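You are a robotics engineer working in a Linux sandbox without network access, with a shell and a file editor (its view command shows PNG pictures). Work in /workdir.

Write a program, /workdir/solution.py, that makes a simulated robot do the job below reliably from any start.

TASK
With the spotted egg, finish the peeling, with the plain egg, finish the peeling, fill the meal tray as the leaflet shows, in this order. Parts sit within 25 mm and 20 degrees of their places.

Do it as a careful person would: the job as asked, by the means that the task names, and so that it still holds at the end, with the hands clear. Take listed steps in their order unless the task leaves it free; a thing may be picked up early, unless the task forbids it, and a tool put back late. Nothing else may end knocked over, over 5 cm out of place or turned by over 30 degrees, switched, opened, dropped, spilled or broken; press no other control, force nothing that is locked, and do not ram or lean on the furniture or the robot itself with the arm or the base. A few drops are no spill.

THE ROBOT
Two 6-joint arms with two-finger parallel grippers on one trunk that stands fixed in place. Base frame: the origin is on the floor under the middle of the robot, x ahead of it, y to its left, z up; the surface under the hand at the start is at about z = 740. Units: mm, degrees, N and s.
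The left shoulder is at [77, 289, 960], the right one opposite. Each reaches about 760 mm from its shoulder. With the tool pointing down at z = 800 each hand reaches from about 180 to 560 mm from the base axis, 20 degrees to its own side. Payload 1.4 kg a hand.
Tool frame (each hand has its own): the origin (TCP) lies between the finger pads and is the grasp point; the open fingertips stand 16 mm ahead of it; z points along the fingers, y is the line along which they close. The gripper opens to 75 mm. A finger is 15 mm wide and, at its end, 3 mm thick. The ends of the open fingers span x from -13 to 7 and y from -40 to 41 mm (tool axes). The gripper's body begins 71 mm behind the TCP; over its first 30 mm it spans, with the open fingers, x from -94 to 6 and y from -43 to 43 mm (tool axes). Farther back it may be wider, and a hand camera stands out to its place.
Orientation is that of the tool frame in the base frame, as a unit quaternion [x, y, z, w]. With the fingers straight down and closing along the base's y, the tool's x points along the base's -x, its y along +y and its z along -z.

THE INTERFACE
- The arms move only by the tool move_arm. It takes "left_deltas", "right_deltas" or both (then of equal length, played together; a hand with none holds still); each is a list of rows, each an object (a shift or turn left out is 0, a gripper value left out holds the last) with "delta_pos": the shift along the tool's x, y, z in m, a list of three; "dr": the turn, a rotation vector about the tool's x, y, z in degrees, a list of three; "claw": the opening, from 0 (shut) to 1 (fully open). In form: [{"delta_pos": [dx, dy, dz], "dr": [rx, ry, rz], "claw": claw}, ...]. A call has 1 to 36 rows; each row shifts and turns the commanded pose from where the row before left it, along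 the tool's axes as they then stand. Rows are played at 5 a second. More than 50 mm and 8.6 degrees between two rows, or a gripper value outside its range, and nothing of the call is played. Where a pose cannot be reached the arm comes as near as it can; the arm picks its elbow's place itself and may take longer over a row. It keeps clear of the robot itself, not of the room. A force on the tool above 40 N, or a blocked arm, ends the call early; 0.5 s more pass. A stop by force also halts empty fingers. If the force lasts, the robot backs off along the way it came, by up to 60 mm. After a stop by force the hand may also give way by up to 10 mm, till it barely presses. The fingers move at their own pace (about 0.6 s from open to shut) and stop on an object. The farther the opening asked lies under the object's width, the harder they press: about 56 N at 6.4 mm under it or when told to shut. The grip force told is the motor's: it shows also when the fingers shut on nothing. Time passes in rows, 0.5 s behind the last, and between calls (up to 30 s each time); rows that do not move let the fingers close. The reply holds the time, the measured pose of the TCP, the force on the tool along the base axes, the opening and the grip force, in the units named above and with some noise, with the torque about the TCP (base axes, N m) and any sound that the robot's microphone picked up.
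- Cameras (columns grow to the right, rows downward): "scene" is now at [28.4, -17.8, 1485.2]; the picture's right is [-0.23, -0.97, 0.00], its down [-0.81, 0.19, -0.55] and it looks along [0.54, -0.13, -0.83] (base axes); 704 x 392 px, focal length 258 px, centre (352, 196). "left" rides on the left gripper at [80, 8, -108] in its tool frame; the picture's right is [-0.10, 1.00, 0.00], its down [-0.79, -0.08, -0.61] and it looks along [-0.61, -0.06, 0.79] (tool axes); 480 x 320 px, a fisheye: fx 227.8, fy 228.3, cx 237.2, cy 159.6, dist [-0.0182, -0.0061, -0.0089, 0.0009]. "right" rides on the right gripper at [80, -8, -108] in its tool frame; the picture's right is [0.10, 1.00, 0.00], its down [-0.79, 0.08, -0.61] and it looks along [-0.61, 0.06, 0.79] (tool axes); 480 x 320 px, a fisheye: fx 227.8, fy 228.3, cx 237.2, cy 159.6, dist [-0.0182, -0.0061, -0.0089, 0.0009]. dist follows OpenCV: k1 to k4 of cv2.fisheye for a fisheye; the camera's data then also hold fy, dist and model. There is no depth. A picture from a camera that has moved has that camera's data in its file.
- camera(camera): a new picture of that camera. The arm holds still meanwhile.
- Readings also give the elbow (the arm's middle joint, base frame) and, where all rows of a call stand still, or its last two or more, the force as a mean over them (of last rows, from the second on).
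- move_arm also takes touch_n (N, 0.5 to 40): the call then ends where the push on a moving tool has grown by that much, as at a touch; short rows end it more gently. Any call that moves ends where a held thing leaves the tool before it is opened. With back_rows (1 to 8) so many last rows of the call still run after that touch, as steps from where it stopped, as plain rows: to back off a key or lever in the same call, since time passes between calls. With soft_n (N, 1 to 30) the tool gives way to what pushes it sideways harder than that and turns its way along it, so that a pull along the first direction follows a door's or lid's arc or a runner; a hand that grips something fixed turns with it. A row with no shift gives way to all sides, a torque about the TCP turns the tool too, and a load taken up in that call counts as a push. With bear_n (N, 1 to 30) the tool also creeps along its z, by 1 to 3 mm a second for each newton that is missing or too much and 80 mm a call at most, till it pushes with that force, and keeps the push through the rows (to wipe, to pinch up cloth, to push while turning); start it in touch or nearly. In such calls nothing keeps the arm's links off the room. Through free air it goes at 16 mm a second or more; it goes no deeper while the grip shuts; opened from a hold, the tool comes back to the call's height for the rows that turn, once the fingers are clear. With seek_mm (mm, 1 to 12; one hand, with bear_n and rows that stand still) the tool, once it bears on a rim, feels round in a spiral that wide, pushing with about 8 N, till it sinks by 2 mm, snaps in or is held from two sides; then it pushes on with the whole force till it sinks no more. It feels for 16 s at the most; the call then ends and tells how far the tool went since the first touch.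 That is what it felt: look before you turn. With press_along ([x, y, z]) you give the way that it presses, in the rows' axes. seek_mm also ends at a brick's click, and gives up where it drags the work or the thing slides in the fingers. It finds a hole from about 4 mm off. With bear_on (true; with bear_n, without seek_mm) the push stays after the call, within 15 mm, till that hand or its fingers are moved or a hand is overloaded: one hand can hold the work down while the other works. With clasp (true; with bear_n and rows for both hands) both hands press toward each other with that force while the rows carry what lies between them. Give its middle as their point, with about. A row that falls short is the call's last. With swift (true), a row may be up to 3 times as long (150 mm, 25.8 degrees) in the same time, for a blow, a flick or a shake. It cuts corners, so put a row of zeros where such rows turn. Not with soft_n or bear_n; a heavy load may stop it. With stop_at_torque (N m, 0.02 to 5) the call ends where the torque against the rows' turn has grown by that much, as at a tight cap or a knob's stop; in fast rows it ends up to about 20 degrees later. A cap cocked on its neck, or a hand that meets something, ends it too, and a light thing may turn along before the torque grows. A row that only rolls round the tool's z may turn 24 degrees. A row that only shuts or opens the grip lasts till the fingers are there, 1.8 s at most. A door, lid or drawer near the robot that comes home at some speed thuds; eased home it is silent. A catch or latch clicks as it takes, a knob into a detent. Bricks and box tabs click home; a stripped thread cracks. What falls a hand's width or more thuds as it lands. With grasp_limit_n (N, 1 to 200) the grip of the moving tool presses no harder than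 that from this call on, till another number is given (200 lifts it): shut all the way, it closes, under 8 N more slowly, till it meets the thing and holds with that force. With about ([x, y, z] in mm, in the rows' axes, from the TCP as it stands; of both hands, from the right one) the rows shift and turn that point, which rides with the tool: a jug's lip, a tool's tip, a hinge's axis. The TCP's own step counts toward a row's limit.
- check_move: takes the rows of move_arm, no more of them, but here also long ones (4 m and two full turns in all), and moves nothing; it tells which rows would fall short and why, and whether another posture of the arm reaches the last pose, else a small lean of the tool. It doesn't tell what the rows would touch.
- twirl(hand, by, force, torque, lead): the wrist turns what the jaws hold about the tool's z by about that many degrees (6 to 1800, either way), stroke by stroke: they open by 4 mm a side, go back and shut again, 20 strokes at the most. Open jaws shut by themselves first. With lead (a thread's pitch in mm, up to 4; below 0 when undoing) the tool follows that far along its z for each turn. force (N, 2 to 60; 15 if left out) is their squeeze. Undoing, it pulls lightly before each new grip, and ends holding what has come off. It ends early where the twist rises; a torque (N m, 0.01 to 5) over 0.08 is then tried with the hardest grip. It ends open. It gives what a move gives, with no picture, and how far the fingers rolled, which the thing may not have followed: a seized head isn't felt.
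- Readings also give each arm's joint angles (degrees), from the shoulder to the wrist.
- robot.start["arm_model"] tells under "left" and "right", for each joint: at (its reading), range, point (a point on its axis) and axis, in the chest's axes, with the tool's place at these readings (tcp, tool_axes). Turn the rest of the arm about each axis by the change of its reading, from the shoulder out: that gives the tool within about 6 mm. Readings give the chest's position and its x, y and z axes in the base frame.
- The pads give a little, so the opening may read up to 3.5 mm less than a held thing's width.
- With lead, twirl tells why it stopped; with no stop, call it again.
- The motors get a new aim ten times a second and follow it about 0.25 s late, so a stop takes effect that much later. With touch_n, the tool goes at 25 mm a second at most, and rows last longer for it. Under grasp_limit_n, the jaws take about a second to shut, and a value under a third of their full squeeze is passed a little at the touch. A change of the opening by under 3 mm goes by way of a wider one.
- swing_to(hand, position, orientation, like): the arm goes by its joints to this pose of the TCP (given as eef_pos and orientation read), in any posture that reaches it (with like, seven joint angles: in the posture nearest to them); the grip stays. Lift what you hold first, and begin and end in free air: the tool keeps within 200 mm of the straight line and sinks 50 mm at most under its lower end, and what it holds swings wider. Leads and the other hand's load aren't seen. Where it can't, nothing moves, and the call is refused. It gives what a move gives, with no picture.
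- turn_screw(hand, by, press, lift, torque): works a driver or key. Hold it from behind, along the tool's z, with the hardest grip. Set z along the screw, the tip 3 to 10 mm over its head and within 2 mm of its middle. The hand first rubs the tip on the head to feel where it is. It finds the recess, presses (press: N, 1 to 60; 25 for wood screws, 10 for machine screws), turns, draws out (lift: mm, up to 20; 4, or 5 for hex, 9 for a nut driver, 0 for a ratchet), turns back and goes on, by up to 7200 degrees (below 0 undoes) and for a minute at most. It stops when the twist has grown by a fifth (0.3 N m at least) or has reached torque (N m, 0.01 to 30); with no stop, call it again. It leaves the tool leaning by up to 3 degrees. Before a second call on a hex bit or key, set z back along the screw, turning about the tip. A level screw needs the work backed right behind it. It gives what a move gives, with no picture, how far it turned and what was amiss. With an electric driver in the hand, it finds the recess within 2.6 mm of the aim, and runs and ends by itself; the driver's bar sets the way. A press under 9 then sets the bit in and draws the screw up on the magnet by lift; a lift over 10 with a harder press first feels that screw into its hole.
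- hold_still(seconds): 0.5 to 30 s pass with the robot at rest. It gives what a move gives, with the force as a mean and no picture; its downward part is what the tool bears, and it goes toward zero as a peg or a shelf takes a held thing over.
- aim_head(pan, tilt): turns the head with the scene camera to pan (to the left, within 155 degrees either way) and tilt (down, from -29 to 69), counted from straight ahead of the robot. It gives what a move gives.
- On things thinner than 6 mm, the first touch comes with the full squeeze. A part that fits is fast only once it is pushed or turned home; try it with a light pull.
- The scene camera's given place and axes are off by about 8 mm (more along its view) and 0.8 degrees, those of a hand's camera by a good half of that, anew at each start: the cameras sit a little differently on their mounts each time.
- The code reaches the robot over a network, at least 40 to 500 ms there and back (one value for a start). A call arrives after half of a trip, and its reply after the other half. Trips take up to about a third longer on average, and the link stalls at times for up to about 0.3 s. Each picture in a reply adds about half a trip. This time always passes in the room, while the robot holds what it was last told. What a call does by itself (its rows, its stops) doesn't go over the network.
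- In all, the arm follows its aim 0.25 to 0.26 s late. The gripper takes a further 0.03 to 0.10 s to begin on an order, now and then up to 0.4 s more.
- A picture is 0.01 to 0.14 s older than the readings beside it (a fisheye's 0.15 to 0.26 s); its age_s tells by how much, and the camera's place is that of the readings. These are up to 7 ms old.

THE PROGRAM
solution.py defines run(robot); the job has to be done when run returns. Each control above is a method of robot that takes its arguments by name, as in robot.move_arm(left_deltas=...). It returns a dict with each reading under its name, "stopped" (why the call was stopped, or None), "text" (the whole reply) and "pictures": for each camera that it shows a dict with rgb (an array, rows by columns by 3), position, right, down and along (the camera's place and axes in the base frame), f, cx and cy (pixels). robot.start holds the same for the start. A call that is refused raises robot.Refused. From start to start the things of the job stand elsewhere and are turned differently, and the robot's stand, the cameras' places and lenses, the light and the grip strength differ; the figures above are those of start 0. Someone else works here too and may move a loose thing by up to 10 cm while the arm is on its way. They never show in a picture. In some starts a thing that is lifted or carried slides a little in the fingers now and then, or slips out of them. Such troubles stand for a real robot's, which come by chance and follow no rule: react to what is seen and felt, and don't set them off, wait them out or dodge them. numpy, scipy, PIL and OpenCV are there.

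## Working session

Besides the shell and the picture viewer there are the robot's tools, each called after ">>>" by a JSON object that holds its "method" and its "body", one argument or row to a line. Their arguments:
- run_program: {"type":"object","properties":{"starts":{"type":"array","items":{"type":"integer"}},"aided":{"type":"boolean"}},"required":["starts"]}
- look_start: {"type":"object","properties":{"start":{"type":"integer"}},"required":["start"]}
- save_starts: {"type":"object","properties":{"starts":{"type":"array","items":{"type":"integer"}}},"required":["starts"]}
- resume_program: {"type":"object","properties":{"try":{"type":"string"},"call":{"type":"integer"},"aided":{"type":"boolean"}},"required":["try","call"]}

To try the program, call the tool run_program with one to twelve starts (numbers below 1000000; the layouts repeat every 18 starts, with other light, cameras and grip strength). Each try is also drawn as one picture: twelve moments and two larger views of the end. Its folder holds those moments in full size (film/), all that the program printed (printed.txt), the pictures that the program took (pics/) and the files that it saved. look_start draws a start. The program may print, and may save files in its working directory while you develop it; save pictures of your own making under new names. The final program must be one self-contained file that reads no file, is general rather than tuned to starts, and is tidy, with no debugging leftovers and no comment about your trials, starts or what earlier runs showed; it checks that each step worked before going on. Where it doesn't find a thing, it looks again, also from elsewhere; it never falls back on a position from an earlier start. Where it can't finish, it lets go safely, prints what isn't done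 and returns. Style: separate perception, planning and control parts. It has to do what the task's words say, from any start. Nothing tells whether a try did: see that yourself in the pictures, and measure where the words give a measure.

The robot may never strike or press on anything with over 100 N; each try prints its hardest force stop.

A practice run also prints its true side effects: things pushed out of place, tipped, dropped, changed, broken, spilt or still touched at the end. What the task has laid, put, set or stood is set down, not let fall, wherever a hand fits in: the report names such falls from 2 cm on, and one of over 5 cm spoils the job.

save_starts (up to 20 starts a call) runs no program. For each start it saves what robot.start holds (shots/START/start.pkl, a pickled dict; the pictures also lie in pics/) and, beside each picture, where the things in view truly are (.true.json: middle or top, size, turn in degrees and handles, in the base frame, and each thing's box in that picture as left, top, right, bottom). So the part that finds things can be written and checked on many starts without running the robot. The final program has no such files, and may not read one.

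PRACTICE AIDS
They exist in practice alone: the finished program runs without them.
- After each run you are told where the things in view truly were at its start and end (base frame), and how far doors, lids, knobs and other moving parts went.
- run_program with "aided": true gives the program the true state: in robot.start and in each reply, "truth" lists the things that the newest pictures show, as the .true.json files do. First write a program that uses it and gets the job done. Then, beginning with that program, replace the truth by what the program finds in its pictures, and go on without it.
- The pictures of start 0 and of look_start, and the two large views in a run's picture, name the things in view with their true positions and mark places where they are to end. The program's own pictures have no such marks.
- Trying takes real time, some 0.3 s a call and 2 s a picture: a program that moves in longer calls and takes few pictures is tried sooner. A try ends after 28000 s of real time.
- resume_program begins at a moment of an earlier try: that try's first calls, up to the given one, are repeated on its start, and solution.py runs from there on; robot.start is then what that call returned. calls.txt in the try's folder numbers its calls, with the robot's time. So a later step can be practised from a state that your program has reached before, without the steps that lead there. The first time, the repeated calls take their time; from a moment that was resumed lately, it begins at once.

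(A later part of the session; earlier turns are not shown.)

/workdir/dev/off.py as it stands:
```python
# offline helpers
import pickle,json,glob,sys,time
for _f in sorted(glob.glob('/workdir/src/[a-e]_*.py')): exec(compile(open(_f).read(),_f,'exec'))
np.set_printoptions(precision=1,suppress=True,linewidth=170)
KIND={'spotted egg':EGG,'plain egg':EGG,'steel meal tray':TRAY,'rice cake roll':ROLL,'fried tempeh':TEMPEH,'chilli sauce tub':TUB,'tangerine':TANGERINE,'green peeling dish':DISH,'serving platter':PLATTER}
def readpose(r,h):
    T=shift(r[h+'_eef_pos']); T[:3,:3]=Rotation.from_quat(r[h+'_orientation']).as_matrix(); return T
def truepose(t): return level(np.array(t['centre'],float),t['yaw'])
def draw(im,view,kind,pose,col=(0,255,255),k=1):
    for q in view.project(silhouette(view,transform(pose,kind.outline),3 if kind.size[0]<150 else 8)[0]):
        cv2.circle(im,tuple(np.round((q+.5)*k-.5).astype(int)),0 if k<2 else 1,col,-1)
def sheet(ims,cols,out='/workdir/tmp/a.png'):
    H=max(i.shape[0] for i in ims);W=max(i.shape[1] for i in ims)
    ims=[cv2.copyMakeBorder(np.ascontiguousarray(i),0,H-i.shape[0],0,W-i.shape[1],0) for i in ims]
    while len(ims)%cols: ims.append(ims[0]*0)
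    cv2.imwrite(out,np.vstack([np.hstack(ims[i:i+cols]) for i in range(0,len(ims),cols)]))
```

```bash
cd /workdir && cat src/c_planning.py | sed -n 380,630p
```

```text
def spare_places(table, thing):
    """Free places within easy reach, not far from a held thing."""
    def cost_of(poses):
        return norm(at(poses) - at(thing.pose)) / 110 + 4 * ramp(strain(thing.kind, poses), 500, 650)

    yaws = yaw_of(thing.pose) + np.arange(-60, 61, 20)
    return with_slants(thing.kind, *free_places(table, thing, ground_grid(at(thing.pose), 308, 28), yaws, cost_of, 400), True)


# ---------------------------------------------------------------- far things

def strain(kind, poses):
    """How hard a thing is to reach: its distance from the handier arm, and more if a long one lies crosswise."""
    def for_hand(hand):
        across = np.sin(np.radians(yaw_of(poses) - azimuth(hand, at(poses)))) ** 2
        return norm((at(poses) - arm_base(hand))[..., :2]) + 120 * across * (kind.period == 180)

    return np.minimum(*map(for_hand, SIDE))


def nearer_roll_first(table):
    """The rolls are alike, so let the first be the one that is easier to reach; it may lie in the other's way."""
    rolls = [food for food in table.things if food.kind is ROLL]
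    for roll, pose in zip(rolls, sorted((roll.pose for roll in rolls), key=lambda pose: strain(ROLL, pose))):
        roll.pose = pose


def nearer_places(table, thing):
    """Free places not far off at which a far thing would be easier to grip."""
    def cost_of(poses):
        gain = strain(thing.kind, thing.pose) - strain(thing.kind, poses)
        return 10 * shortfall(gain, 170, 15) + norm(at(poses) - at(thing.pose)) / 120

    yaws = yaw_of(thing.pose) + np.arange(-80, 81, 20)
    return with_slants(thing.kind, *free_places(table, thing, ground_grid(at(thing.pose), 330, 26), yaws, cost_of, 700))


def pressing_poses(arm, thing):
    """Tool poses that lay the shut fingers flat on top of a thing, and their costs."""
    offset, heading, pitch, roll, past = combinations(
        either_way(*{ROLL: (20, 36), TEMPEH: (18,)}.get(thing.kind, ())), either_way(10, 20),
        np.arange(36, 70, 4), [-90, -75, 75, 90], [30, 24, 18, 12, 6])
    points = transform(thing.pose, np.outer(offset, X)) + (thing.kind.half[2] + 25) * Z
    yaw = azimuth(arm.hand, points) + heading
    tools = (level(points, yaw) @ shift(np.outer(past, X)) @ tool_attitude(90, pitch) @ turn(Z, roll) @ shift(-FINGERTIP * Z))
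    for _ in range(5):
        gaps = thing.distance(hand_points(HAND[HAND[:, 2] > -20], tools, np.zeros(len(tools)))).min(-1)
        tools = shift(-np.outer(gaps, Z)) @ tools
    costs = (3 * shortfall(arm.reach_margin(tools), 8, 1.5) + (heading / 20) ** 2 + (offset / 30) ** 2
             + ((30 - past) / 11) ** 2 + abs(abs(roll) - 90) / 40 + abs(pitch - 52) / 30 + 2 * habit_cost(arm, tools))
    best = np.argsort(costs)[:min(400, np.isfinite(costs).sum())]
    return tools[best], costs[best]


def plan_draw(table, arm, thing, bound=np.inf):
    """The move that presses the fingers on a far thing and draws it nearer, short of the others; or None."""
    def crowding(tools):
        return 4 * shortfall(hand_clearance(table, others(table, thing), lifted(tools, -3), np.zeros(len(tools))), 10, 1)

    tools, costs = pressing_poses(arm, thing)
    if not len(tools):
        return None
    costs, move = costs + crowding(tools), None
    aside, length = combinations(either_way(20, 40, 60, 80), [15, 26, 38, 50])
    strokes = shift(-length[:, None] * turn(Z, azimuth(arm.hand, at(thing.pose)) + aside)[:, :3, 0])
    gains = strain(thing.kind, thing.pose) - strain(thing.kind, strokes @ thing.pose)
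    least_room = min(2, side_room(table, thing, thing.pose[None])[0] - 0.2)
    worth = 8 * shortfall(gains, 50, 2) + 4 * shortfall(side_room(table, thing, strokes @ thing.pose), 25, least_room)
    for k in np.argsort(worth):
        if worth[k] + costs.min() >= bound:
            break
        total = worth[k] + costs + crowding(strokes[k] @ tools)
        if total.min() < bound:
            tool, bound = tools[total.argmin()], total.min()
            move = Move(arm, Grasps(tool, 0.0, 0.0, bound), strokes[k] @ tool, bound)
    return move


# ---------------------------------------------------------------- peeling

# A piece of shell comes off when something has slid some way over it: the pads do that on the
# flanks, and the floor of the dish on the underside and the blunt end.

RUB_FROM, RUB_TO = 3.0, 16.0    # how far the fingertips reach past the egg's middle before and after a rub
SCOUR_SWAY = 9.0                # how far an egg is drawn over the floor to each side


def off_flanks(egg, tools):
    """Angle between the line along which the fingers close and the line through an egg's flanks."""
    return np.degrees(np.arccos(abs(tools[:, :3, 1] @ egg.pose[:3, 1]).clip(0, 1)))


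def plan_rub(table, arm, egg, bound=np.inf):
    """The move whose grasp is the lower end of a stroke down an egg's flanks; or None."""
    closing, lean, tilt = combinations(np.add.outer([90, 270], either_way(8)).ravel(), np.arange(-22, 27, 4), either_way(5))
    tools, widths = tools_at(egg, closing, lean, tilt, np.full(len(lean), RUB_TO - 1))
    costs = (wrap(closing, 90) / 6) ** 2 + (lean / 14) ** 2 + (tilt / 5) ** 2 + shortfall(-off_flanks(egg, tools), -15, -34)
    best = min((some[some.cost.argmin()] for _, some in feasible_grasps(table, arm, egg, with_gaps(tools, widths, costs))
                if len(some.cost)), key=lambda grasp: grasp.cost, default=None)
    return Move(arm, best, best.tool, best.cost) if best is not None and best.cost < bound else None


def side_grasps(egg):
    """Grasps across an egg with the camera over its blunt end; best with the pads on its flanks,
    where they can't catch another piece."""
    closing, lean, tilt, overlap = combinations([90], np.arange(-34, 54, 6), either_way(6, 12, 18, 26), [9, 6])
    tools, widths = tools_at(egg, closing, lean, tilt, overlap)
    return with_gaps(tools, widths, np.minimum(off_flanks(egg, tools) / 11, 3) ** 2 + (overlap < 9))


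def places_in_dish(table, arm, egg, cost_of):
    """The cheapest free level poses for an egg in the dish, and their costs.
    `cost_of` gets the poses and how far each lies beyond the middle of the dish."""
    outward = unit((at(table.dish.pose) - arm_base(arm.hand)) * [1, 1, 0])
    grid = transform(table.dish.pose, ground_grid(np.zeros(3), DISH.half[:2] - 38, 11).reshape(-1, 3))
    yaws = yaw_of(egg.pose) + np.arange(-180, 180, 20)
    return free_places(table, egg, grid, yaws, lambda poses: (
        cost_of(poses, dot(at(poses) - at(table.dish.pose), outward)) + abs(wrap(yaw_of(poses) - yaw_of(egg.pose))) / 90), 150)


def resting_places(table, arm, egg):
    """Clean places on the near side of the dish where an egg lies with its flanks level and with room all round,
    and from which the hand can tip it onto its blunt end."""
    tipping = tool_attitude(90, -28) @ shift(-7 * Z)

    def cost_of(poses, beyond):
        beside = transform(poses, np.array([[42.0, 0, 0], [-42, 0, 0], [0, 36, 0], [0, -36, 0]]))
        room = distance_to_things(others(table, egg), beside + 5 * Z).min(-1)
        return (litter_at(table, at(poses), 26) / 25 + litter_at(table, beside, 14).sum(-1) / 100
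                + 4 * ramp(room, 12, -6) ** 2 + ((beyond + 22) / 22) ** 2 + np.minimum(posture_cost(arm, poses @ tipping), 12))

    poses, costs = places_in_dish(table, arm, egg, cost_of)
    which, roll, pitch = combinations(np.arange(len(costs)), np.arange(-180, 180, 10), either_way(8))
    return Places(poses[which] @ turn(Y, pitch) @ turn(X, roll), costs[which] + (pitch / 7) ** 2
                  + np.minimum((wrap(roll, 180) / 9) ** 2, 9 + abs(wrap(roll, 180)) / 10) + 5 * (abs(roll) > 90))


def scouring_places(table, arm, egg, piece):
    """Clean places on the far side of the dish where an egg would touch the floor with a piece of its shell."""
    def cost_of(poses, beyond):
        return litter_at(table, at(poses), 24) / 40 + 16 * ramp(beyond, 60, -20) ** 2 + norm(at(poses) - at(egg.pose)) / 60

    poses, costs = places_in_dish(table, arm, egg, cost_of)
    roll_now = np.degrees(np.arctan2(egg.pose[2, 1], egg.pose[2, 2]))
    rolls, pitches = (roll_now + np.array(either_way(12)), [-68, -73, -78]) if piece == CAP else (either_way(12, 24), either_way(11, 22))
    which, roll, pitch = combinations(np.arange(len(costs)), rolls, pitches)
    poses = poses[which] @ turn(Y, pitch) @ turn(X, roll)
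    poses[:, 2, 3] += norm(poses[:, 2, :3] * EGG.half) - EGG.half[2]
    off_floor = np.degrees(np.arccos(np.clip(poses[:, 2, :3] @ (X if piece == CAP else Z), -1, 1)))
    costs = costs[which] + 4 * shortfall(-off_floor, -12, -26 if piece == CAP else -31)
    return Places(poses[np.isfinite(costs)], costs[np.isfinite(costs)], SCOUR_SWAY)


# ---------------------------------------------------------------- paths

UPRIGHT = 999   # in place of a pull: the way leads through an upright pose near the arm's base


def parking(hand):
    """A tool pose beside the work, out of the way of the other arm and of the scene camera."""
    return shift([260, 470 * SIDE[hand], 980]) @ tool_attitude(90 + 35 * SIDE[hand])


def viewpoint(arm, thing, bound):
    """The move to a pose from which a hand's camera overlooks a thing; None if the arm has none."""
    heading, lean, distance = combinations(np.arange(-60, 61, 20), [5, 15, 25, 40], [250, 220, 290, 330])
    tools = tool_attitude(azimuth(arm.hand, at(thing.pose)) + 90 + heading, lean)
    tools = shift(at(thing.pose)) @ tools @ shift(-CAMERA_IN_TOOL - np.outer(distance, unit(np.array([-0.35, 0, 0.94]))))
    costs = (3 * shortfall(arm.reach_margin(tools), 25, 5) + abs(lean - 15) / 20 + 4 * ramp(distance, 250, 330)
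             + abs(heading) / 50 + 2 * habit_cost(arm, tools))
    return Move(arm, None, tools[costs.argmin()], costs.min()) if costs.min() < bound else None


def waypoint(hand, tool):
    """A tool pose as azimuth, radius, height, closing direction against the azimuth, tilt and lean."""
    closing, tilt, lean = Rotation.from_matrix((tool @ turn(Y, 180))[:3, :3]).as_euler('ZXY', degrees=True)
    swing, offset = azimuth(hand, at(tool)), at(tool) - arm_base(hand)
    return np.array([swing, norm(offset[:2]), at(tool)[2], wrap(closing - swing), tilt, -lean])


def pose_at(hand, waypoints):
    swing, radius, z, closing, tilt, lean = waypoints.T
    position = np.c_[radius * np.cos(np.radians(swing)), radius * np.sin(np.radians(swing)), z] + arm_base(hand) * [1, 1, 0]
    return shift(position) @ tool_attitude(swing + closing + 90, lean, tilt)


def lookouts(hand):
    """Tool poses from which a hand's camera sees wide stretches of the table."""
    return pose_at(hand, np.array([[swing * SIDE[hand], 380, 970, 0, 0, 0] for swing in (5, -35)], float))


def eased(length):
    """Shares of a leg for its rows, starting and ending softly; `length` is in full-speed rows."""
    share = np.linspace(0, 1, 2 + int(1.5 * length))[1:]
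    return share * share * (3 - 2 * share)


def straight(start, goal, pace):
    """Rows along a straight line, of at most `pace` mm each."""
    step = step_between(start, goal)
    return nudged(start, np.outer(eased(max(norm(step[:3]) / pace, norm(step[3:]) / min(7, pace / 3))), step))


def arc(hand, start, goal, pull, pace):
    """Rows that swing round the arm's base from one waypoint to another, drawn in by `pull` half way."""
    def poses(share):
        return pose_at(hand, start + np.outer(share, goal - start) - np.outer(np.sin(np.pi * share) * pull, np.eye(6)[1]))

    probe = poses(np.linspace(0, 1, 21))
    fastest = max(norm(np.diff(at(probe), axis=0)).max() / pace, angle_between(probe[:-1], probe[1:]).max() / min(7.5, pace / 5))
    return poses(eased(20 * fastest))


def plan_path(table, arm, goal, opening, load=None):
    """Rows from the arm's pose to a goal, over the things between, and no higher than need be.
    `load` is the thing in the hand."""
    things = others(table, load)
    pace, wanted = (45, 22) if load is None else (30, 13)

    def clearance(tools):
        room = hand_clearance(table, things, tools, np.full(len(tools), opening))
        if load is not None:
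            points = np.vstack([ring_round(load.kind, height) for height in (1, 8, load.kind.half[2])])
            points = transform(tools @ inverse(arm.pose) @ levelled(load.pose), points)
            room = np.minimum(room, np.minimum(distance_to_things(things, points), distance_to_room(table, points)).min(-1))
        return room

    first, last = waypoint(arm.hand, arm.pose), waypoint(arm.hand, goal)
    ends = np.stack([arm.pose, goal])
    end_room, spare = clearance(ends), min(0.0, arm.reach_margin(ends).min()) - 0.5
    options = []
    for rise, pull in sorted(zip(*combinations([0, 15, 35, 65, 110, 170], [0, 40, 100, 180, UPRIGHT])), key=lambda o: o[0] + o[1] / 4):
        a, b = (np.r_[end[:2], max(end[2], min(first[2], last[2]) + rise), end[3:]] for end in (first, last))
        upright = np.array([(a[0] + b[0]) / 2, 450, max(a[2], b[2]), 0, 0, 10])
        across = [(a, upright, 0), (upright, b, 0)] if pull == UPRIGHT else [(a, b, pull)]
        rows = np.vstack([arc(arm.hand, *leg, pace) for leg in ((first, a, 0), *across, (b, last, 0))
                          if norm(leg[1] - leg[0]) > 0.01] or [goal[None]])
        needed = np.min(end_room[:, None] - 2 + 0.15 * norm(at(rows) - at(ends)[:, None]), 0).clip(max=wanted)
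        lack = max(0, np.max(needed - clearance(rows))) + 3 * max(0, spare - arm.reach_margin(rows).min())
        if lack == 0:
            return rows
        options.append((lack, len(options), rows))
    return min(options)[2]
```

```bash
cd /workdir && cat src/d_control.py; cat dev/trace.py
```

```text
# ======================================================================
# Control
# ======================================================================

OUTWARD_DRIFT = 0.35                                    # of the hand, for each mm that its command lies below it
GAUGE_DOUBT = np.array([2.2, 0.8, 0.8])                 # of a measured height and tilt
JOINT_DOUBT = np.array([4.0, 0.5, 1.0, 1.5, 0.7, 2.0])  # of the arm's height and of the joints' readings


class Setback(Exception):
    """A step did not go as planned; the job looks again and retries."""
    tries_used = 1


class Lost(Setback):
    """A thing is not where it was thought to be."""
    reason = 'is not where it was expected'

    def __init__(self, thing):
        super().__init__(f'the {thing.name} {self.reason}')
        self.thing = thing


class Stuck(Lost):
    """No move can be planned with a thing where it is thought to be; another look seldom helps."""
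    reason = 'leaves no way to go on'
    tries_used = 7


def require(*things):
    for thing in things:
        if thing.pose is None:
            raise Lost(thing)


class Arm:
    """One arm with its gripper and camera. Its poses are true ones: the readings with their errors added."""

    def __init__(self, robot, hand):
        self.robot, self.hand = robot, hand
        self.gaugings = []              # errors in height and tilt measured on vessels, each with its joint slopes
        self.joint_errors = np.zeros(6)
        self.unexplained = np.zeros(3)  # what those leave of the error that was measured last
        self.mounts = []                # measured errors of the camera's place on the hand
        self.shunned = []               # poses at which the present step met a setback
        self.tint = TABLE_TINT
        self._take(robot.start)
        self.command = self.measured_at = self.reading
        self.trim = np.zeros(6)         # what the command must be ahead of the pose, for sag and friction

    def _take(self, reply):
        self.reading = shift(reply[self.hand + '_eef_pos'])
        self.reading[:3, :3] = Rotation.from_quat(reply[self.hand + '_orientation']).as_matrix()
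        self.opening = reply[self.hand + '_opening']

    def bias(self, tools):
        """The step from tool poses as they are read to the true ones."""
        away = norm(at(tools) - at(self.measured_at)) + 5 * angle_between(tools, self.measured_at)
        error = joint_slopes(self.hand, tools) @ self.joint_errors + np.multiply.outer(ramp(away, 700, 80), self.unexplained)
        return error @ np.eye(6)[2:5]

    def correct(self, step, gauged):
        """Take note of a measured error of the tool's pose; one `gauged` on a vessel also tells of the joints."""
        slopes, error = joint_slopes(self.hand, self.reading), step_between(self.reading, nudged(self.pose, step))[2:5]
        if gauged:
            self.gaugings.append(np.c_[slopes, error] / GAUGE_DOUBT[:, None])
            rows = np.vstack([*self.gaugings, np.c_[np.diag(1 / JOINT_DOUBT), np.zeros(6)]])
            self.joint_errors = np.linalg.lstsq(rows[:, :-1], rows[:, -1], rcond=None)[0]
        self.unexplained, self.measured_at = error - slopes @ self.joint_errors, self.reading

    @property
    def pose(self):
        return nudged(self.reading, self.bias(self.reading))

    @property
    def aim(self):
        """The pose that the arm was last told to take."""
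        untrimmed = nudged(self.command, -self.trim)
        return nudged(untrimmed, self.bias(untrimmed))

    def as_read(self, tools):
        return nudged(tools, -self.bias(nudged(tools, -self.bias(tools))))

    def reach_margin(self, tools, *changes):
        """The least margin of tool poses, and of those that the changes make of them."""
        tools = nudged(tools, -self.bias(tools))
        return np.min([reach_margin(self.hand, poses) for poses in (tools, *(change(tools) for change in changes))], 0)

    def _within_reach(self, commands):
        inward = unit((arm_base(self.hand) - at(commands)) * [1, 1, 0])
        for _ in range(25):
            commands = shift(inward * (joints(self.hand, commands)[1] < 0.3)[:, None]) @ commands
        return commands

    def _play(self, commands, opening=None, **options):
        """Send a row for each commanded pose."""
        rows, before = [], self.command
        for command in commands:
            step = step_between(np.eye(4), inverse(before) @ command)
            count = int(max(norm(step[:3]) / 49, norm(step[3:]) / 8.4)) + 1
            for pose in nudged(np.eye(4), np.outer(np.arange(count), step / count)):
                rows.append({'delta_pos': (pose[:3, :3].T @ step[:3] / count / 1000).tolist(), 'dr': (step[3:] / count).tolist()})
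            before = command
        if opening is not None:
            rows[0]['claw'] = float(np.clip(opening / FULL_OPENING, 0, 1))
        for first in range(0, len(rows), 36):
            try:
                reply = self.robot.move_arm(**{self.hand + '_deltas': rows[first:first + 36]}, **options)
            except self.robot.Refused as refusal:
                raise Setback(f'a move of the {self.hand} arm was refused: {refusal}') from refusal
            self._take(reply)
            if reply['stopped'] or 'out of reach' in reply['text']:
                self.command, self.trim = self.reading, np.zeros(6)
                raise Setback(f"the {self.hand} arm stopped: {reply['stopped'] or 'out of reach'}")
        self.command = commands[-1]

    def follow(self, path, opening=None):
        self._play(self._within_reach(nudged(self.as_read(path), self.trim)), opening)

    def take_up_slack(self):
        """Carry the present lag of the arm over to the moves that follow."""
        self.trim = step_between(self.reading, self.command)

    def go(self, goal, pace, opening=None):
        """Go straight to a pose."""
        self.follow(straight(self.aim, goal, pace), opening)

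    def settle(self, goal, tolerance=1.3, axes=(1, 1, 1)):
        """Correct the command until the tool is at a pose, along the given base axes."""
        for _ in range(3):
            miss = step_between(self.pose, goal) * np.r_[axes, 1, 1, 1]
            if norm(miss[:3]) < tolerance:
                return
            self.trim = (self.trim + 0.9 * miss).clip([-14] * 3 + [-4] * 3, [14] * 3 + [4] * 3)
            self.go(goal, 8)

    def come_over(self, goal, height, above, opening=None):
        """Come to rest exactly at above(goal, height), from somewhat higher up."""
        self.take_up_slack()
        now = at(self.pose)[2] - at(goal)[2]
        if norm(at(above(goal, now)) - at(self.pose)) > 3 or angle_between(self.pose, goal) > 3:
            self.go(above(goal, max(now, height)), 15, opening)
        self.go(above(goal, height), 15, opening)
        self.settle(above(goal, height), 2.0, (1, 1, 0))

    def come_down(self, goal):
        """Bring the open hand down on a pose from just above it."""
        self.take_up_slack()
        start = raised(goal, at(self.pose)[2] - at(goal)[2])
        if norm(at(start) - at(self.pose)) > 1.5:
            self.go(start, 8)
            self.settle(start, 1.5, (1, 1, 0))
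        self.go(goal, 9)

    def set_fingers(self, opening, rows=3):
        self._play([self.command] * rows, opening)

    def grip(self, force):
        self._play([self.command] * 2, 0, grasp_limit_n=force)
        self.wait_for_fingers()

    def wait_for_fingers(self):
        for _ in range(5):
            before = self.opening
            self._play([self.command] * 2)
            if abs(self.opening - before) < 0.6:
                return

    def _pressing(self, pose, depth):
        """The aim with which the tool presses straight down at a pose. The soft joints
        give way outward under a load, so that aim lies inward as well as below."""
        inward = unit((arm_base(self.hand) - at(pose)) * [1, 1, 0])
        return shift(depth * (OUTWARD_DRIFT * inward - Z)) @ pose

    def stroke_down(self, length, enough):
        """Push the hand down step by step, for a length or until `enough()`; returns how far it went."""
        start, gone, depth = self.pose, 0.0, 5.0
        while gone < length and depth < 36 and not enough():
            depth += 4
            self.go(self._pressing(lifted(start, -gone), depth), 6)
            gone, depth = at(start)[2] - at(self.pose)[2], depth + gone - (at(start)[2] - at(self.pose)[2])
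        self.go(self.pose, 12)
        return gone

    def scour(self, pose, depth, sway):
        """Press what is held on the floor at a pose, and draw it to and fro along the closing line."""
        self.take_up_slack()
        pressed, across = self._pressing(pose, depth), sway * unit(pose[:3, 1] * [1, 1, 0])
        for side in (0, 1, -1, 1, -1, 0):
            self.go(shift(side * across) @ pressed, 12)
        self.go(pose, 12)

    def draw(self, start, end, depth):
        """Press the fingers on something at one pose, draw them to another and lift them."""
        self.take_up_slack()
        self.go(lifted(start, 12), 12)
        self.settle(lifted(start, 12), 2.0)
        self.take_up_slack()
        self.go(self._pressing(start, depth), 8)
        self.go(self._pressing(end, depth), 7)
        self.go(lifted(self.pose), 15)

    def look(self):
        """A view of the hand's camera once it is steady, with the hand itself marked as hidden."""
        for _ in range(4):
            before = self.reading
            self._play([self.command])
            if norm(step_between(before, self.reading) * [1, 1, 1, 3, 3, 3]) < 2.5:
                break
        picture = self.robot.camera(camera=self.hand)['pictures'][self.hand]
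        view = View(picture, camera_pose(picture), self.tint)
        self.tint = view.tint
        mount = inverse(self.reading) @ view.pose
        if len(self.mounts) < 5 and self.opening > FULL_OPENING - 1.5:
            error = mount_error(view, self.reading)
            if error is not None:
                self.mounts.append(step_between(mount, inverse(self.reading) @ nudged(view.pose, error)))
        view.pose = self.pose @ nudged(mount, np.median(self.mounts or [np.zeros(6)], 0))
        hide_hand(view, self.pose, self.opening)
        return view


# ---- development trace
import time as _time, pickle as _pickle, traceback as _tb
np.set_printoptions(precision=1, suppress=True, linewidth=200)
_LOG = open('trace.txt', 'w', buffering=1); _LOOKS = []; _S = {'t': 0, 'truth': None, 'pics': 0, 'calls': 0}
_KIND = {'spotted egg':EGG,'plain egg':EGG,'steel meal tray':TRAY,'rice cake roll':ROLL,'fried tempeh':TEMPEH,'chilli sauce tub':TUB,'tangerine':TANGERINE,'green peeling dish':DISH,'serving platter':PLATTER}
def _log(*a): print('%3d t%.0f' % (_S['calls'], _S['t']), *a, file=_LOG)
def _ang(h, T):
    z, x, y = Rotation.from_matrix((T @ turn(Y, 180))[:3, :3]).as_euler('ZXY', degrees=True)
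    return '%s%s(r%d c%d l%d t%d)' % (h[0], np.round(at(T)).astype(int).tolist(), norm((at(T) - arm_base(h))[:2]), wrap(z - azimuth(h, at(T))), -y, x)
class _Robot:
    def __init__(s, r): s.r = r; s.start = r.start; s.Refused = r.Refused
    def __getattr__(s, n):
        def call(**k):
            _S['calls'] += 1
            r = getattr(s.r, n)(**k); _S['t'] = r.get('t', _S['t'])
            if n == 'camera': _S['truth'] = r.get('truth'); _S['pics'] += 1; _S['picture'] = r['pictures'][k['camera']]
            x = [l for l in r['text'].split('\n') if not l.startswith(('t:', 'left_', 'right_', 'chest', 'head pan', 'left joints', 'right joints', 'stops so far'))]
            if x and n == 'move_arm': _log('   >>', x)
            return r
        return call
def _wrap(cls, name, after):
    f = getattr(cls, name) if cls else globals()[name]
    def g(*a, **k):
        t = _time.process_time(); r = f(*a, **k); after(r, _time.process_time() - t, *a, **k); return r
    setattr(cls, name, g) if cls else globals().__setitem__(name, g)
def _err(th):
    c = [t for t in _S['truth'] or [] if _KIND.get(t['name']) is th.kind and (th.kind is not EGG or t['name'] == th.name)]
    if not c: return '%s%s' % (th.name[:4], np.round(at(th.pose)[:2]).astype(int).tolist())
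    t = min(c, key=lambda t: norm(np.subtract(t['centre'], at(th.pose))))
    return '%s(%.0f,%.0f,%.0f;%.0f)' % (th.name[:4], *(at(th.pose) - t['centre']), wrap(yaw_of(th.pose) - t['yaw'], th.kind.period) if th.kind.period else 0) + ('~%.0f' % (np.degrees(np.arccos(np.clip(th.pose[2, :3] @ [0, -.375, .927], -1, 1))) - t['tilt']) if th.kind is EGG else '')
_look0 = Job.look; _insp0 = inspect; _alook0 = Arm.look; _take0 = Arm._take
def _take(s, r): s.reply = r; _take0(s, r)
Arm._take = _take
_cor0 = Arm.correct
def _cor(s, *a): _S['bias'] = s.bias(s.reading); _cor0(s, *a)
Arm.correct = _cor
def inspect(view, *a):
    r = _insp0(view, *a); _S['seen'] = (view, r[0]); return r
def _look(s, arm, *wanted):
    before = {t.name: t.pose for t in s.table.things}; hold = s.hold; t = _time.process_time(); cal = bool(arm.gaugings); _S['seen'] = None
    try: return _look0(s, arm, *wanted)
    finally:
      if _S['seen']:
        view, shown = _S['seen']; bias = _S['bias']; view = view.moved(arm.pose @ inverse(nudged(arm.reading, bias)))
        _LOOKS.append(dict(picture={k: v for k, v in _S['picture'].items() if k != 'rgb'}, jpg=cv2.imencode('.png', view.rgb[..., ::-1])[1], hand=arm.hand, reading=arm.reading, opening=arm.opening, bias0=bias, bias=arm.bias(arm.reading), cam=view.pose,
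            before=before, after={t.name: t.pose for t in s.table.things}, shown=[t.name for t in shown], wanted=[t.name for t in wanted], held=s.held and s.held.name, hold0=hold, hold=s.hold, truth=_S['truth'], leaflet=s.table.leaflet, calibrated=cal, tint=view.tint, litter=s.table.litter.astype(np.uint8)))
        _log('look#%d' % (len(_LOOKS) - 1), _ang(arm.hand, arm.pose), 'bias', arm.bias(arm.reading)[2:5], 'by', (arm.bias(arm.reading) - bias)[2:5], *map(_err, shown), *['MISSING ' + w.name for w in wanted if w not in shown],
             *(['held', _err(s.held), 'same' if s.hold is hold else step_between(hold, s.hold)] if s.held else []), 'cpu%.1f' % (_time.process_time() - t))
Job.look = _look
_wrap(None, 'cheapest', lambda r, t, *a: _log('plan cpu%.1f' % t, r and r.grasp and '%.1f %s -> %s gap%.0f' % (r.cost, _ang(r.arm.hand, r.grasp.tool), _ang(r.arm.hand, r.place), r.grasp.gap)))
_wrap(None, 'survey', lambda r, t, v, tb, *w: _log('survey cpu%.1f' % t, *map(_err, r), 'leaflet', tb.leaflet is not None and np.r_[at(tb.leaflet)[:2], yaw_of(tb.leaflet)]))
_wrap(None, 'litter_at', lambda r, t, tb, p, rad: rad == 36 and _log('area', r))
_wrap(Arm, 'grip', lambda r, t, s, f: _log('grip', f, _ang(s.hand, s.pose), 'opening', s.opening, 'force', s.reply[s.hand + '_grasp_force']))
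_wrap(Arm, 'stroke_down', lambda r, t, s, *a: _log('pressed %.1f' % r, _ang(s.hand, s.pose), 'opening', s.opening))
_sc0 = Arm.scour
def _sc(s, p, *a):
    go = s.go; got = []
    def g(*a): go(*a); d = at(s.pose) - at(p); y = unit(p[:3, 1] * [1, 1, 0]); got.append('%.0f/%.0f/%.0f(%.1f)' % (dot(d, y), dot(d, np.cross(Z, y)), d[2], s.opening))
    s.go = g
    try: _sc0(s, p, *a)
    finally: del s.go; _log('scoured', _ang(s.hand, s.pose), *got)
Arm.scour = _sc
_dr0 = Arm.draw
def _dr(s, p, *a):
    go = s.go; got = []
    def g(*a): go(*a); got.append(str(at(s.pose) - at(p)))
    s.go = g
    try: _dr0(s, p, *a)
    finally: del s.go; _log('drew', at(a[0]) - at(p), *got[-3:-1])
Arm.draw = _dr
_wrap(Arm, 'come_down', lambda r, t, s, g: _log('down', _ang(s.hand, s.pose), 'miss', step_between(g, s.pose)))
for _n in ('rub_flanks', 'scour_egg'): _wrap(Job, _n, lambda r, t, s, e, *w: _log('RUB', e.name, np.array(list(w[-1].values())), 'up', e.pose[2, :3] * 10))
_wrap(Job, 'let_go', lambda r, t, s, a, o: _log('let go %.1f' % o))
_wrap(Job, 'serve', lambda r, t, s, f, *a: _log('SERVED', f.name, f.pose is not None and step_between(meal_place(s.table, f), levelled(f.pose))[[0, 1, 5]]))
_wrap(Job, 'peel', lambda r, t, s, e: _log('PEELED', e.name, r))
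_wrap(Job, 'draw_nearer', lambda r, t, s, e: _log('DRAWN', e.name, r, at(e.pose), yaw_of(e.pose)))
_wrap(None, 'relay_places', lambda r, t, *a: _log('relay cpu%.1f' % t, r and len(r.cost)))
_rec0 = Job.recover
def _rec(s):
    _log('SETBACK', s.setback); _S['n'] = _S.get('n', 0) + 1
    if _S['n'] > 14: raise RuntimeError('too many setbacks')
    return _rec0(s)
Job.recover = _rec
_run0 = run
def run(robot):
    try: _run0(_Robot(robot))
    except Exception: _log(_tb.format_exc()); print(_tb.format_exc()[-500:])
    finally: _log('end pics', _S['pics'], 'cpu %.0f' % _time.process_time()); _pickle.dump(_LOOKS, open('looks.pkl', 'wb'))
```

```bash
cd /workdir && cat dev/looks.py && cat dev/replay.py && cat dev/brief.sh && ls -d */ && ls tries 2>/dev/null | tail -20
```

```text
exec(open('/workdir/dev/off.py').read())
def load_looks(run): 
    import io
    return pickle.load(open(f'/workdir/runs/{run}/looks.pkl','rb'))
def view_of(L,after=True):
    bgr=cv2.imdecode(L['jpg'],1); pic=dict(L['picture'],rgb=bgr[...,::-1].copy())
    tool1=nudged(L['reading'],L['bias']); tool0=nudged(L['reading'],L['bias0'])
    tool=tool1 if after else tool0
    v=View(pic,camera_pose(pic),L['tint']); v.pose=tool@inverse(tool1)@L['cam']; hide_hand(v,tool,L['opening'])
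    return v,tool,bgr
def table_from(L,key='before'):
    tb=Table(); tb.leaflet=L['leaflet']
    for t in [tb.dish,tb.tray,tb.platter]+tb.foods: t.pose=L[key].get(t.name)
    return tb
def named(tb,n): return next(t for t in [tb.dish,tb.tray,tb.platter]+tb.foods if t.name==n)
def overlay(L,crop=None,k=1,label='',tb=None,shown=None,v=None):
    v0,tool,bgr=view_of(L); v=v or v0; tb=tb or table_from(L,'after'); shown=L['shown'] if shown is None else shown
    im=cv2.resize(bgr,None,fx=k,fy=k,interpolation=cv2.INTER_CUBIC)
    for t in tb.things:
        if gap_to(t,at(tool))<200:
            col=(0,255,255) if t.name in shown else (255,255,0) if t.name==L['held'] else (0,0,255)
            draw(im,v,t.kind,t.pose,col,k)
            if t.kind is EGG:
                P,N=on_egg(np.array([0,0,0,0.]),np.array([10,45,80,110.])); P=transform(t.pose,P); N=transform(attitude(t.pose),N)
                for q,n,p in zip(v.project(P),N,P):
                    if dot(n,at(v.pose)-p)>0: cv2.circle(im,tuple(np.round((q+.5)*k-.5).astype(int)),2,(255,0,0),-1)
    if crop is not None:
        c=v.project(at(named(tb,crop[0]).pose)); h=crop[1]
        im=cv2.copyMakeBorder(im,*[int(400*k)]*4,0); x,y=((c.clip(-100,600)+400)*k).astype(int); h=int(h*k); im=im[y-h:y+h,x-h:x+h].copy()
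    cv2.putText(im,label,(3,14),0,.5,(255,255,255),1); return im
if __name__=='__main__' and len(sys.argv)>3 and sys.argv[0].endswith('looks.py'):
    Ls=load_looks(sys.argv[1]); cols=int(sys.argv[2]); k=float(sys.argv[3]); crop=None if sys.argv[4]=='-' else (sys.argv[4].split(':')[0],int(sys.argv[4].split(':')[1]))
    sheet([overlay(Ls[int(i)],crop,k,i) for i in sys.argv[5:]],cols)
# replay.py run... : per-look refit of foods from the truth plus noise; errors in the frame of the nearest vessel
exec(open('/workdir/dev/looks.py').read().split("if __name__")[0])
rng=np.random.default_rng(0); R={}; ims=[]
kinds=sys.argv[1].split(',')
for run in sys.argv[2:]:
    for i,L in enumerate(load_looks(run)):
        ves=[n for n in L['shown'] if n in('dish','tray','platter')]
        if not ves or L['held'] or not L['truth']: continue
        v,tool,_=view_of(L); tb=table_from(L,'after'); V=named(tb,ves[0]); t=[t for t in L['truth'] if KIND.get(t['name']) is V.kind]
        if not t: continue
        F=V.pose@inverse(turned_like(truepose(t[0]),V.kind,V.pose)); F[2,3]=0
        for th in tb.foods:
            c=[t for t in L['truth'] if KIND.get(t['name']) is th.kind and (th.kind is not EGG or t['name']==th.name)]
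            if not c or th.kind.name not in kinds: continue
            t=min(c,key=lambda t:norm(t['centre']-at(th.pose))); T=F@truepose(t)
            if gap_to(Thing('',th.kind,T),at(tool))>60 or share_in_view(v,Thing('',th.kind,T))<.6: continue
            roll=np.degrees(np.arctan2(th.pose[2,1],th.pose[2,2]))
            th.pose=nudged(T@turn(X,roll*(th.kind is EGG)),rng.normal(size=6)*[4,4,0,0,0,8])
            t0=time.time(); f=fit_close_up(v,tb,th,th.pose,(.3,.3)); dt=time.time()-t0
            u=unit((at(T)-at(v.pose))*[1,1,0]); e=at(f.pose)-at(T); dy=wrap(yaw_of(f.pose)-yaw_of(T),th.kind.period or 1e-9)
            ok=is_plausible(v,th.kind,f); R.setdefault(th.kind.name,[]).append((dot(e,u),dot(e,np.cross(Z,u)),dy,f.agreeing,ok,dt))
            if not ok or norm(e[:2])>5 or abs(dy)>20:
                th.pose=f.pose; ims.append(overlay(L,(th.name,65),1.4,'%s:%d %.2f %d %d'%(run.split('t')[-1],i,f.agreeing,norm(e),dy),tb,[th.name]*int(ok)))
for k,r in R.items():
    r=np.array(r); print(k,len(r),'median',np.median(r,0)[:3],'p90',np.percentile(abs(r[:,:3]),90,0),'agree p5 %.2f ok %.2f t %.2f'%(np.percentile(r[:,3],5),r[:,4].mean(),r[:,5].mean()))
print(len(ims),'bad'); ims and sheet(ims[:28],7)
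#!/bin/sh
# brief.sh RUN : the outline of a trace
grep -E "SETBACK|SERVED|PEELED|DRAWN|end pics|Traceback|Error|>>" runs/$1/trace.txt | sed 's/is not where it was expected/lost/; s/the commanded pose.*//' | cut -c1-130 | awk '{k=$3$4$5$6$7; if(k==p){n++} else {if(n)print "   (+" n " more)"; n=0; print}; p=k} END{if(n)print "   (+" n " more)"}'
dev/
pics/
runs/
shots/
src/
start0/
tmp/
```

```bash
cd /workdir && ls runs | tail -30; for s in 20 21 22 23; do echo == $s; sh dev/brief.sh 028_start$s; done; grep -n "" runs/028_start20/trace.txt | sed -n '/PEELED plain/,$p' | cut -c1-230 | head -60
```

```text
021_start8
022_start0
022_start13
022_start14
022_start8
023_start0
023_start13
023_start14
023_start8
024_start0
024_start13
024_start14
024_start8
025_start10
025_start13
025_start14
025_start17
025_start2
025_start8
026_start2
027_start1
027_start10
027_start13
027_start17
027_start2
027_start8
028_start20
028_start21
028_start22
028_start23
== 20
109 t170 PEELED spotted egg True
250 t408 PEELED plain egg True
277 t492 SERVED spotted egg [8.2 6.8 1.3]
302 t572 SERVED plain egg [  2.6  -1.1 -14.7]
327 t620 SERVED first roll [-10.7   3.8 179.8]
370 t718 SETBACK the tray lost
426 t831 SERVED second roll [-5.  -5.9 -0.8]
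451 t878 SERVED tempeh [-1.3  1.8  1. ]
500 t962 SERVED tub [   0.8    0.1 -165.2]
524 t1001 SERVED tangerine [  -1.9    0.6 -179.9]
622 t1199 SERVED spotted egg [2.6 1.8 1.7]
622 t1199 SERVED plain egg [  4.2  -2.1 -11.7]
637 t1238 end pics 104 cpu 277
== 21
150 t261 PEELED spotted egg True
288 t517 PEELED plain egg True
315 t571 SERVED spotted egg [-1.1 -0.8  4.8]
339 t624 SERVED plain egg [-0.8 -0.6  1.4]
367 t684 SERVED first roll [  -0.7    3.2 -179.4]
399 t759 SERVED second roll [ 3.7 -0.3  0.7]
423 t805 SERVED tempeh [-0.2 -0.2 -0.2]
448 t853 SERVED tub [ 0.   0.9 89.9]
472 t897 SERVED tangerine [  -3.2   -1.8 -150.2]
500 t962    >> ['stopped in row 1 (right hand): the held thing left the tool; 
500 t962 SETBACK the right arm stopped: stopped in row 1 (right hand): the held thing left the tool; 
508 t973 SERVED tub [ 5.9  5.9 89.7]
519 t1003 end pics 77 cpu 115
== 22
121 t191 PEELED spotted egg True
238 t386 PEELED plain egg True
272 t451 SERVED spotted egg [-0.5  7.3 -3.3]
295 t501 SETBACK no room to set the plain egg down
331 t567 SERVED plain egg [-6.6  0.4  2.3]
359 t618 SERVED first roll [-0.4  2.1  0.4]
387 t669 SERVED second roll [  -0.3    3.7 -179.6]
410 t712 SERVED tempeh [5.1 1.3 0.2]
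433 t753 SERVED tub [-0.6  0.9 90.3]
455 t814 SETBACK the tray lost
505 t946 SERVED tangerine [ 3.6 -5.5 30. ]
546 t1041 SERVED spotted egg [ -5.8   7.8 -13.1]
568 t1098    >> ['stopped in row 6 (right hand): the held thing left the tool; 
568 t1098 SETBACK the right arm stopped: stopped in row 6 (right hand): the held thing left the tool; 
607 t1162 SERVED spotted egg [-4.9  1.3  4.9]
618 t1191 end pics 100 cpu 205
== 23
124 t220 PEELED spotted egg True
244 t435 PEELED plain egg True
271 t489 SERVED spotted egg [ 0.8 -2.8  5.6]
298 t545 SERVED plain egg [ 0.6 -4.8 -0.3]
323 t598 SERVED first roll [  -3.2    0.5 -179.3]
372 t738 SERVED second roll [   0.4   -3.5 -178.7]
395 t788 SERVED tempeh [ 0.7 -1.4 -2.3]
421 t838 SERVED tub [  -1.     0.7 -179.9]
444 t881 SERVED tangerine [ 1.9  0.7 81.1]
461 t920 end pics 74 cpu 149
95:250 t408 PEELED plain egg True
96:250 t408 plan cpu0.0 None
97:253 t415 look#35 l[509, 12, 859](r533 c0 l24 t0) bias [-0.7 -2.2 -0.1] by [-2.4  0.3 -0.2] tray(-1,-1,0;-1) cpu0.3
98:253 t415 plan cpu14.8 25.0 l[511, 315, 775](r451 c89 l-24 t0) -> l[642, -81, 773](r695 c118 l-25 t-37) gap9
99:256 t438 look#36 l[509, 316, 826](r449 c89 l-24 t0) bias [ 2.7 -1.7 -1. ] by [-0.9  0.   0.7] dish(-5,-6,0;-1) spot(-3,-8,0;-2)~19 plai(-5,-8,-1;5)~-27 cpu0.8
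100:260 t463 look#37 l[510, 313, 807](r449 c87 l-25 t0) bias [ 3.4 -1.7 -0.9] by [ 0.7 -0.   0. ] dish(-5,-8,0;-1) spot(-4,-9,0;-3)~18 plai(-7,-10,-1;1)~-11 cpu0.7
101:262 t467 down l[508, 311, 777](r447 c87 l-24 t0) miss [-0.3 -0.4  2.2  0.  -0.1 -0.2]
102:265 t471 grip 8 l[508, 311, 772](r448 c87 l-25 t0) opening 43.6 force 11.7
103:269 t480 look#38 l[633, -75, 815](r685 c121 l-21 t-32) bias [ 1.6 -2.   0.2] by [-3.9  0.2  0.2] tray(2,-10,0;-0) held spot(1,-11,1;-7)~32 [-0.4  0.3 -2.2 -3.7  7.8 -4.7] cpu0.3
104:275 t492 let go 59.1
105:277 t492 look#39 l[603, -87, 839](r666 c122 l-14 t-41) bias [ 0.4 -2.1  0.4] by [-0.9 -0.1  0.1] tray(1,-9,0;-0) spot(2,-7,0;-4)~21 cpu1.2
106:277 t492 SERVED spotted egg [8.2 6.8 1.3]
107:277 t492 plan cpu26.8 19.8 r[498, 205, 770](r668 c-5 l50 t-9) -> r[592, -92, 772](r570 c27 l39 t6) gap9
108:282 t538 look#40 r[491, 212, 827](r669 c-6 l50 t-10) bias [-2.  -0.4 -0.1] by [-2.  -0.4 -0.1] dish(-3,1,0;1) plai(1,2,-1;-2)~-11 cpu1.0
109:286 t544 look#41 r[506, 219, 802](r684 c-9 l50 t0) bias [-2.1 -0.4 -0.3] by [ 0.  -0.1 -0.2] dish(0,0,0;1) plai(3,1,-1;-1)~-11 cpu1.1
110:288 t549 down r[507, 217, 770](r683 c-8 l49 t0) miss [-0.8  0.  -0.2 -0.1  0.1  0.2]
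111:290 t552 grip 8 r[508, 216, 767](r683 c-8 l49 t0) opening 44.8 force 9.4
112:294 t561 look#42 r[593, -93, 824](r571 c28 l36 t15) bias [-0.3 -0.5 -0.5] by [ 1.6 -0.3 -0.3] tray(1,-3,0;0) held plai(-1,-1,-3;8)~-10 same cpu0.3
113:300 t571 let go 52.3
114:302 t572 look#43 r[607, -92, 827](r585 c25 l38 t17) bias [-0.3 -0.5 -0.4] by [0.1 0.1 0.1] tray(0,-3,0;0) plai(1,-1,0;6)~-14 spot(3,0,0;-3)~20 cpu2.5
115:302 t572 SERVED plain egg [  2.6  -1.1 -14.7]
116:302 t572 plan cpu1.8 8.9 r[481, -446, 765](r445 c13 l35 t0) -> r[579, -1, 769](r599 c-33 l35 t0) gap9
117:305 t582 look#44 r[482, -445, 823](r446 c13 l34 t1) bias [4.2 1.4 0. ] by [ 5.   1.8 -0.2] plat(-5,-6,0;-1) firs(3,-1,-0;-0) cpu1.1
118:310 t590 look#45 r[471, -441, 801](r434 c14 l35 t0) bias [8.  1.4 0. ] by [ 3.8  0.  -0. ] firs(8,2,-0;1) cpu0.8
119:313 t595 down r[478, -439, 765](r440 c14 l34 t0) miss [ 1.2 -1.   0.4  0.   0.2  0.1]
120:315 t599 grip 15 r[478, -439, 765](r440 c14 l35 t0) opening 37.2 force 11.2
121:319 t609 look#46 r[576, -3, 812](r595 c-33 l34 t0) bias [ 0.   0.  -0.6] by [-2.5 -0.3 -0.8] tray(-1,2,0;0) plai(6,-1,0;4)~-34 held firs(5,1,-6;1) same cpu1.2
122:325 t620 let go 42.7
123:327 t620 look#47 r[578, 7, 824](r601 c-34 l35 t0) bias [-0.3  0.1 -0.6] by [-0.3  0.   0. ] tray(-1,2,0;0) firs(0,2,-1;0) plai(5,-1,0;4)~-50 cpu1.2
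124:327 t620 SERVED first roll [-10.7   3.8 179.8]
125:327 t620 plan cpu1.0 None
126:327 t620 plan cpu6.7 6.7 l[650, -253, 769](r808 c-64 l35 t-9) -> l[605, 47, 768](r600 c21 l35 t-2) gap9
127:327 t620 relay cpu7.6 600
128:327 t620 plan cpu0.9 11.7 r[644, -261, 771](r585 c-111 l-18 t10) -> r[329, -63, 767](r358 c-108 l-18 t10) gap9
129:330 t638 look#48 r[634, -257, 829](r575 c-111 l-18 t10) bias [-0.1 -0.4 -0.3] by [ 0.3 -0.4 -0.3] plat(1,0,0;0) seco(1,1,-0;-0) cpu0.6
130:334 t645 look#49 r[638, -262, 795](r579 c-111 l-19 t9) bias [ 0.2 -0.4 -0.5] by [ 0.3  0.  -0.1] plat(2,0,0;1) seco(1,1,-0;0) cpu0.4
131:335 t648 down r[644, -264, 776](r585 c-110 l-19 t10) miss [ 0.8  0.2  5.1  0.2 -0.2 -0.2]
132:340 t655 grip 15 r[641, -264, 767](r582 c-110 l-18 t9) opening 36.1 force 12.6
133:344 t664 look#50 r[331, -78, 808](r350 c-106 l-17 t9) bias [-1.1 -0.6 -0.8] by [-1.8 -0.5 -0.5] tray(-2,6,0;1) held seco(0,4,-2;0) [-0.5  1.3  0.7  0.8 -1.9  1.4] cpu0.3
134:351 t675 let go 51.6
135:353 t676 look#51 r[330, -75, 826](r351 c-106 l-21 t2) bias [ 1.3 -0.7 -0.9] by [ 2.6 -0.1 -0.1] tray(-1,3,0;0) seco(1,2,-0;0) cpu0.3
136:353 t676 plan cpu4.7 9.1 l[316, -36, 766](r422 c-13 l29 t0) -> l[582, 50, 769](r578 c22 l29 t0) gap9
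137:357 t693 look#52 l[318, -35, 826](r422 c-13 l29 t0) bias [ 5.7 -2.1  0.9] by [ 3.1  0.  -0. ] seco(3,-4,-0;-1) cpu0.9
138:361 t700 look#53 l[318, -44, 797](r430 c-14 l29 t0) bias [ 6.7 -2.1  0.9] by [1. 0. 0.] seco(4,-5,-0;-1) cpu0.9
139:364 t705 down l[321, -45, 766](r432 c-14 l29 t0) miss [ 0.5 -1.5 -0.  -0.1 -0.1  0. ]
140:366 t709 grip 15 l[320, -44, 764](r431 c-14 l28 t0) opening 36.8 force 14.6
141:370 t718 look#54 l[577, 52, 817](r573 c21 l27 t0) bias [ 5.4 -2.4 -0.1] by [3.9 0.  0. ] firs(5,-4,-1;-1) plai(14,-15,0;2)~-48 spot(11,-12,0;-24)~18 MISSING tray held seco(8,-0,-2;-1) same cpu1.5
142:370 t718 SETBACK the tray is not where it was expected
143:374 t725 look#55 l[488, 138, 801](r457 c16 l27 t0) bias [ 2.2 -2.6 -0.2] by [-3.4 -0.3  0.1] dish(-0,-1,0;1) tray(-3,2,0;-1) held seco(6,1,-3;-0) [-0.1 -0.2 -3.6 -0.  -0.  -0.7] cpu1.3
144:380 t736 let go 46.3
145:382 t737 look#56 l[500, 134, 815](r469 c15 l29 t0) bias [ 0.9 -2.3 -0.3] by [-1.5  0.3 -0.1] dish(-2,-2,0;0) tray(-3,2,0;-1) seco(1,2,-0;1) cpu1.3
146:382 t737 plan cpu0.0 None
147:385 t742 look#57 l[500, 17, 864](r523 c0 l25 t0) bias [-0.5 -2.1 -0.1] by [-1.4  0.3 -0.2] tray(-1,-1,0;-1) firs(4,-3,-1;-1) cpu0.8
148:385 t742 plan cpu0.0 None
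149:389 t755 look#58 r[580, -125, 860](r549 c0 l40 t0) bias [ 1.3  0.  -0.6] by [ 0.9  0.2 -0.3] tray(-1,-0,0;1) plat(5,2,0;0) plai(2,2,0;7)~-14 MISSING spotted egg cpu2.3
150:392 t764 survey cpu1.3 spot(11,-15,1;-24)~18 leaflet [792.9  59.1   2. ]
151:392 t764 plan cpu0.0 None
152:395 t772 look#59 r[582, -121, 861](r551 c0 l39 t0) bias [ 1.3  0.  -0.6] by [ 0.1  0.  -0. ] tray(-1,-0,0;1) plat(5,2,0;0) spot(-2,1,0;-3)~20 plai(2,2,0;8)~6 cpu2.5
153:395 t772 plan cpu0.0 None
154:398 t777 look#60 r[526, -41, 850](r532 c0 l39 t0) bias [ 0.6 -0.  -0.6] by [-0.8 -0.1 -0. ] tray(-0,1,0;1) firs(-2,1,-1;1) plai(5,1,0;9)~26 cpu0.9
```

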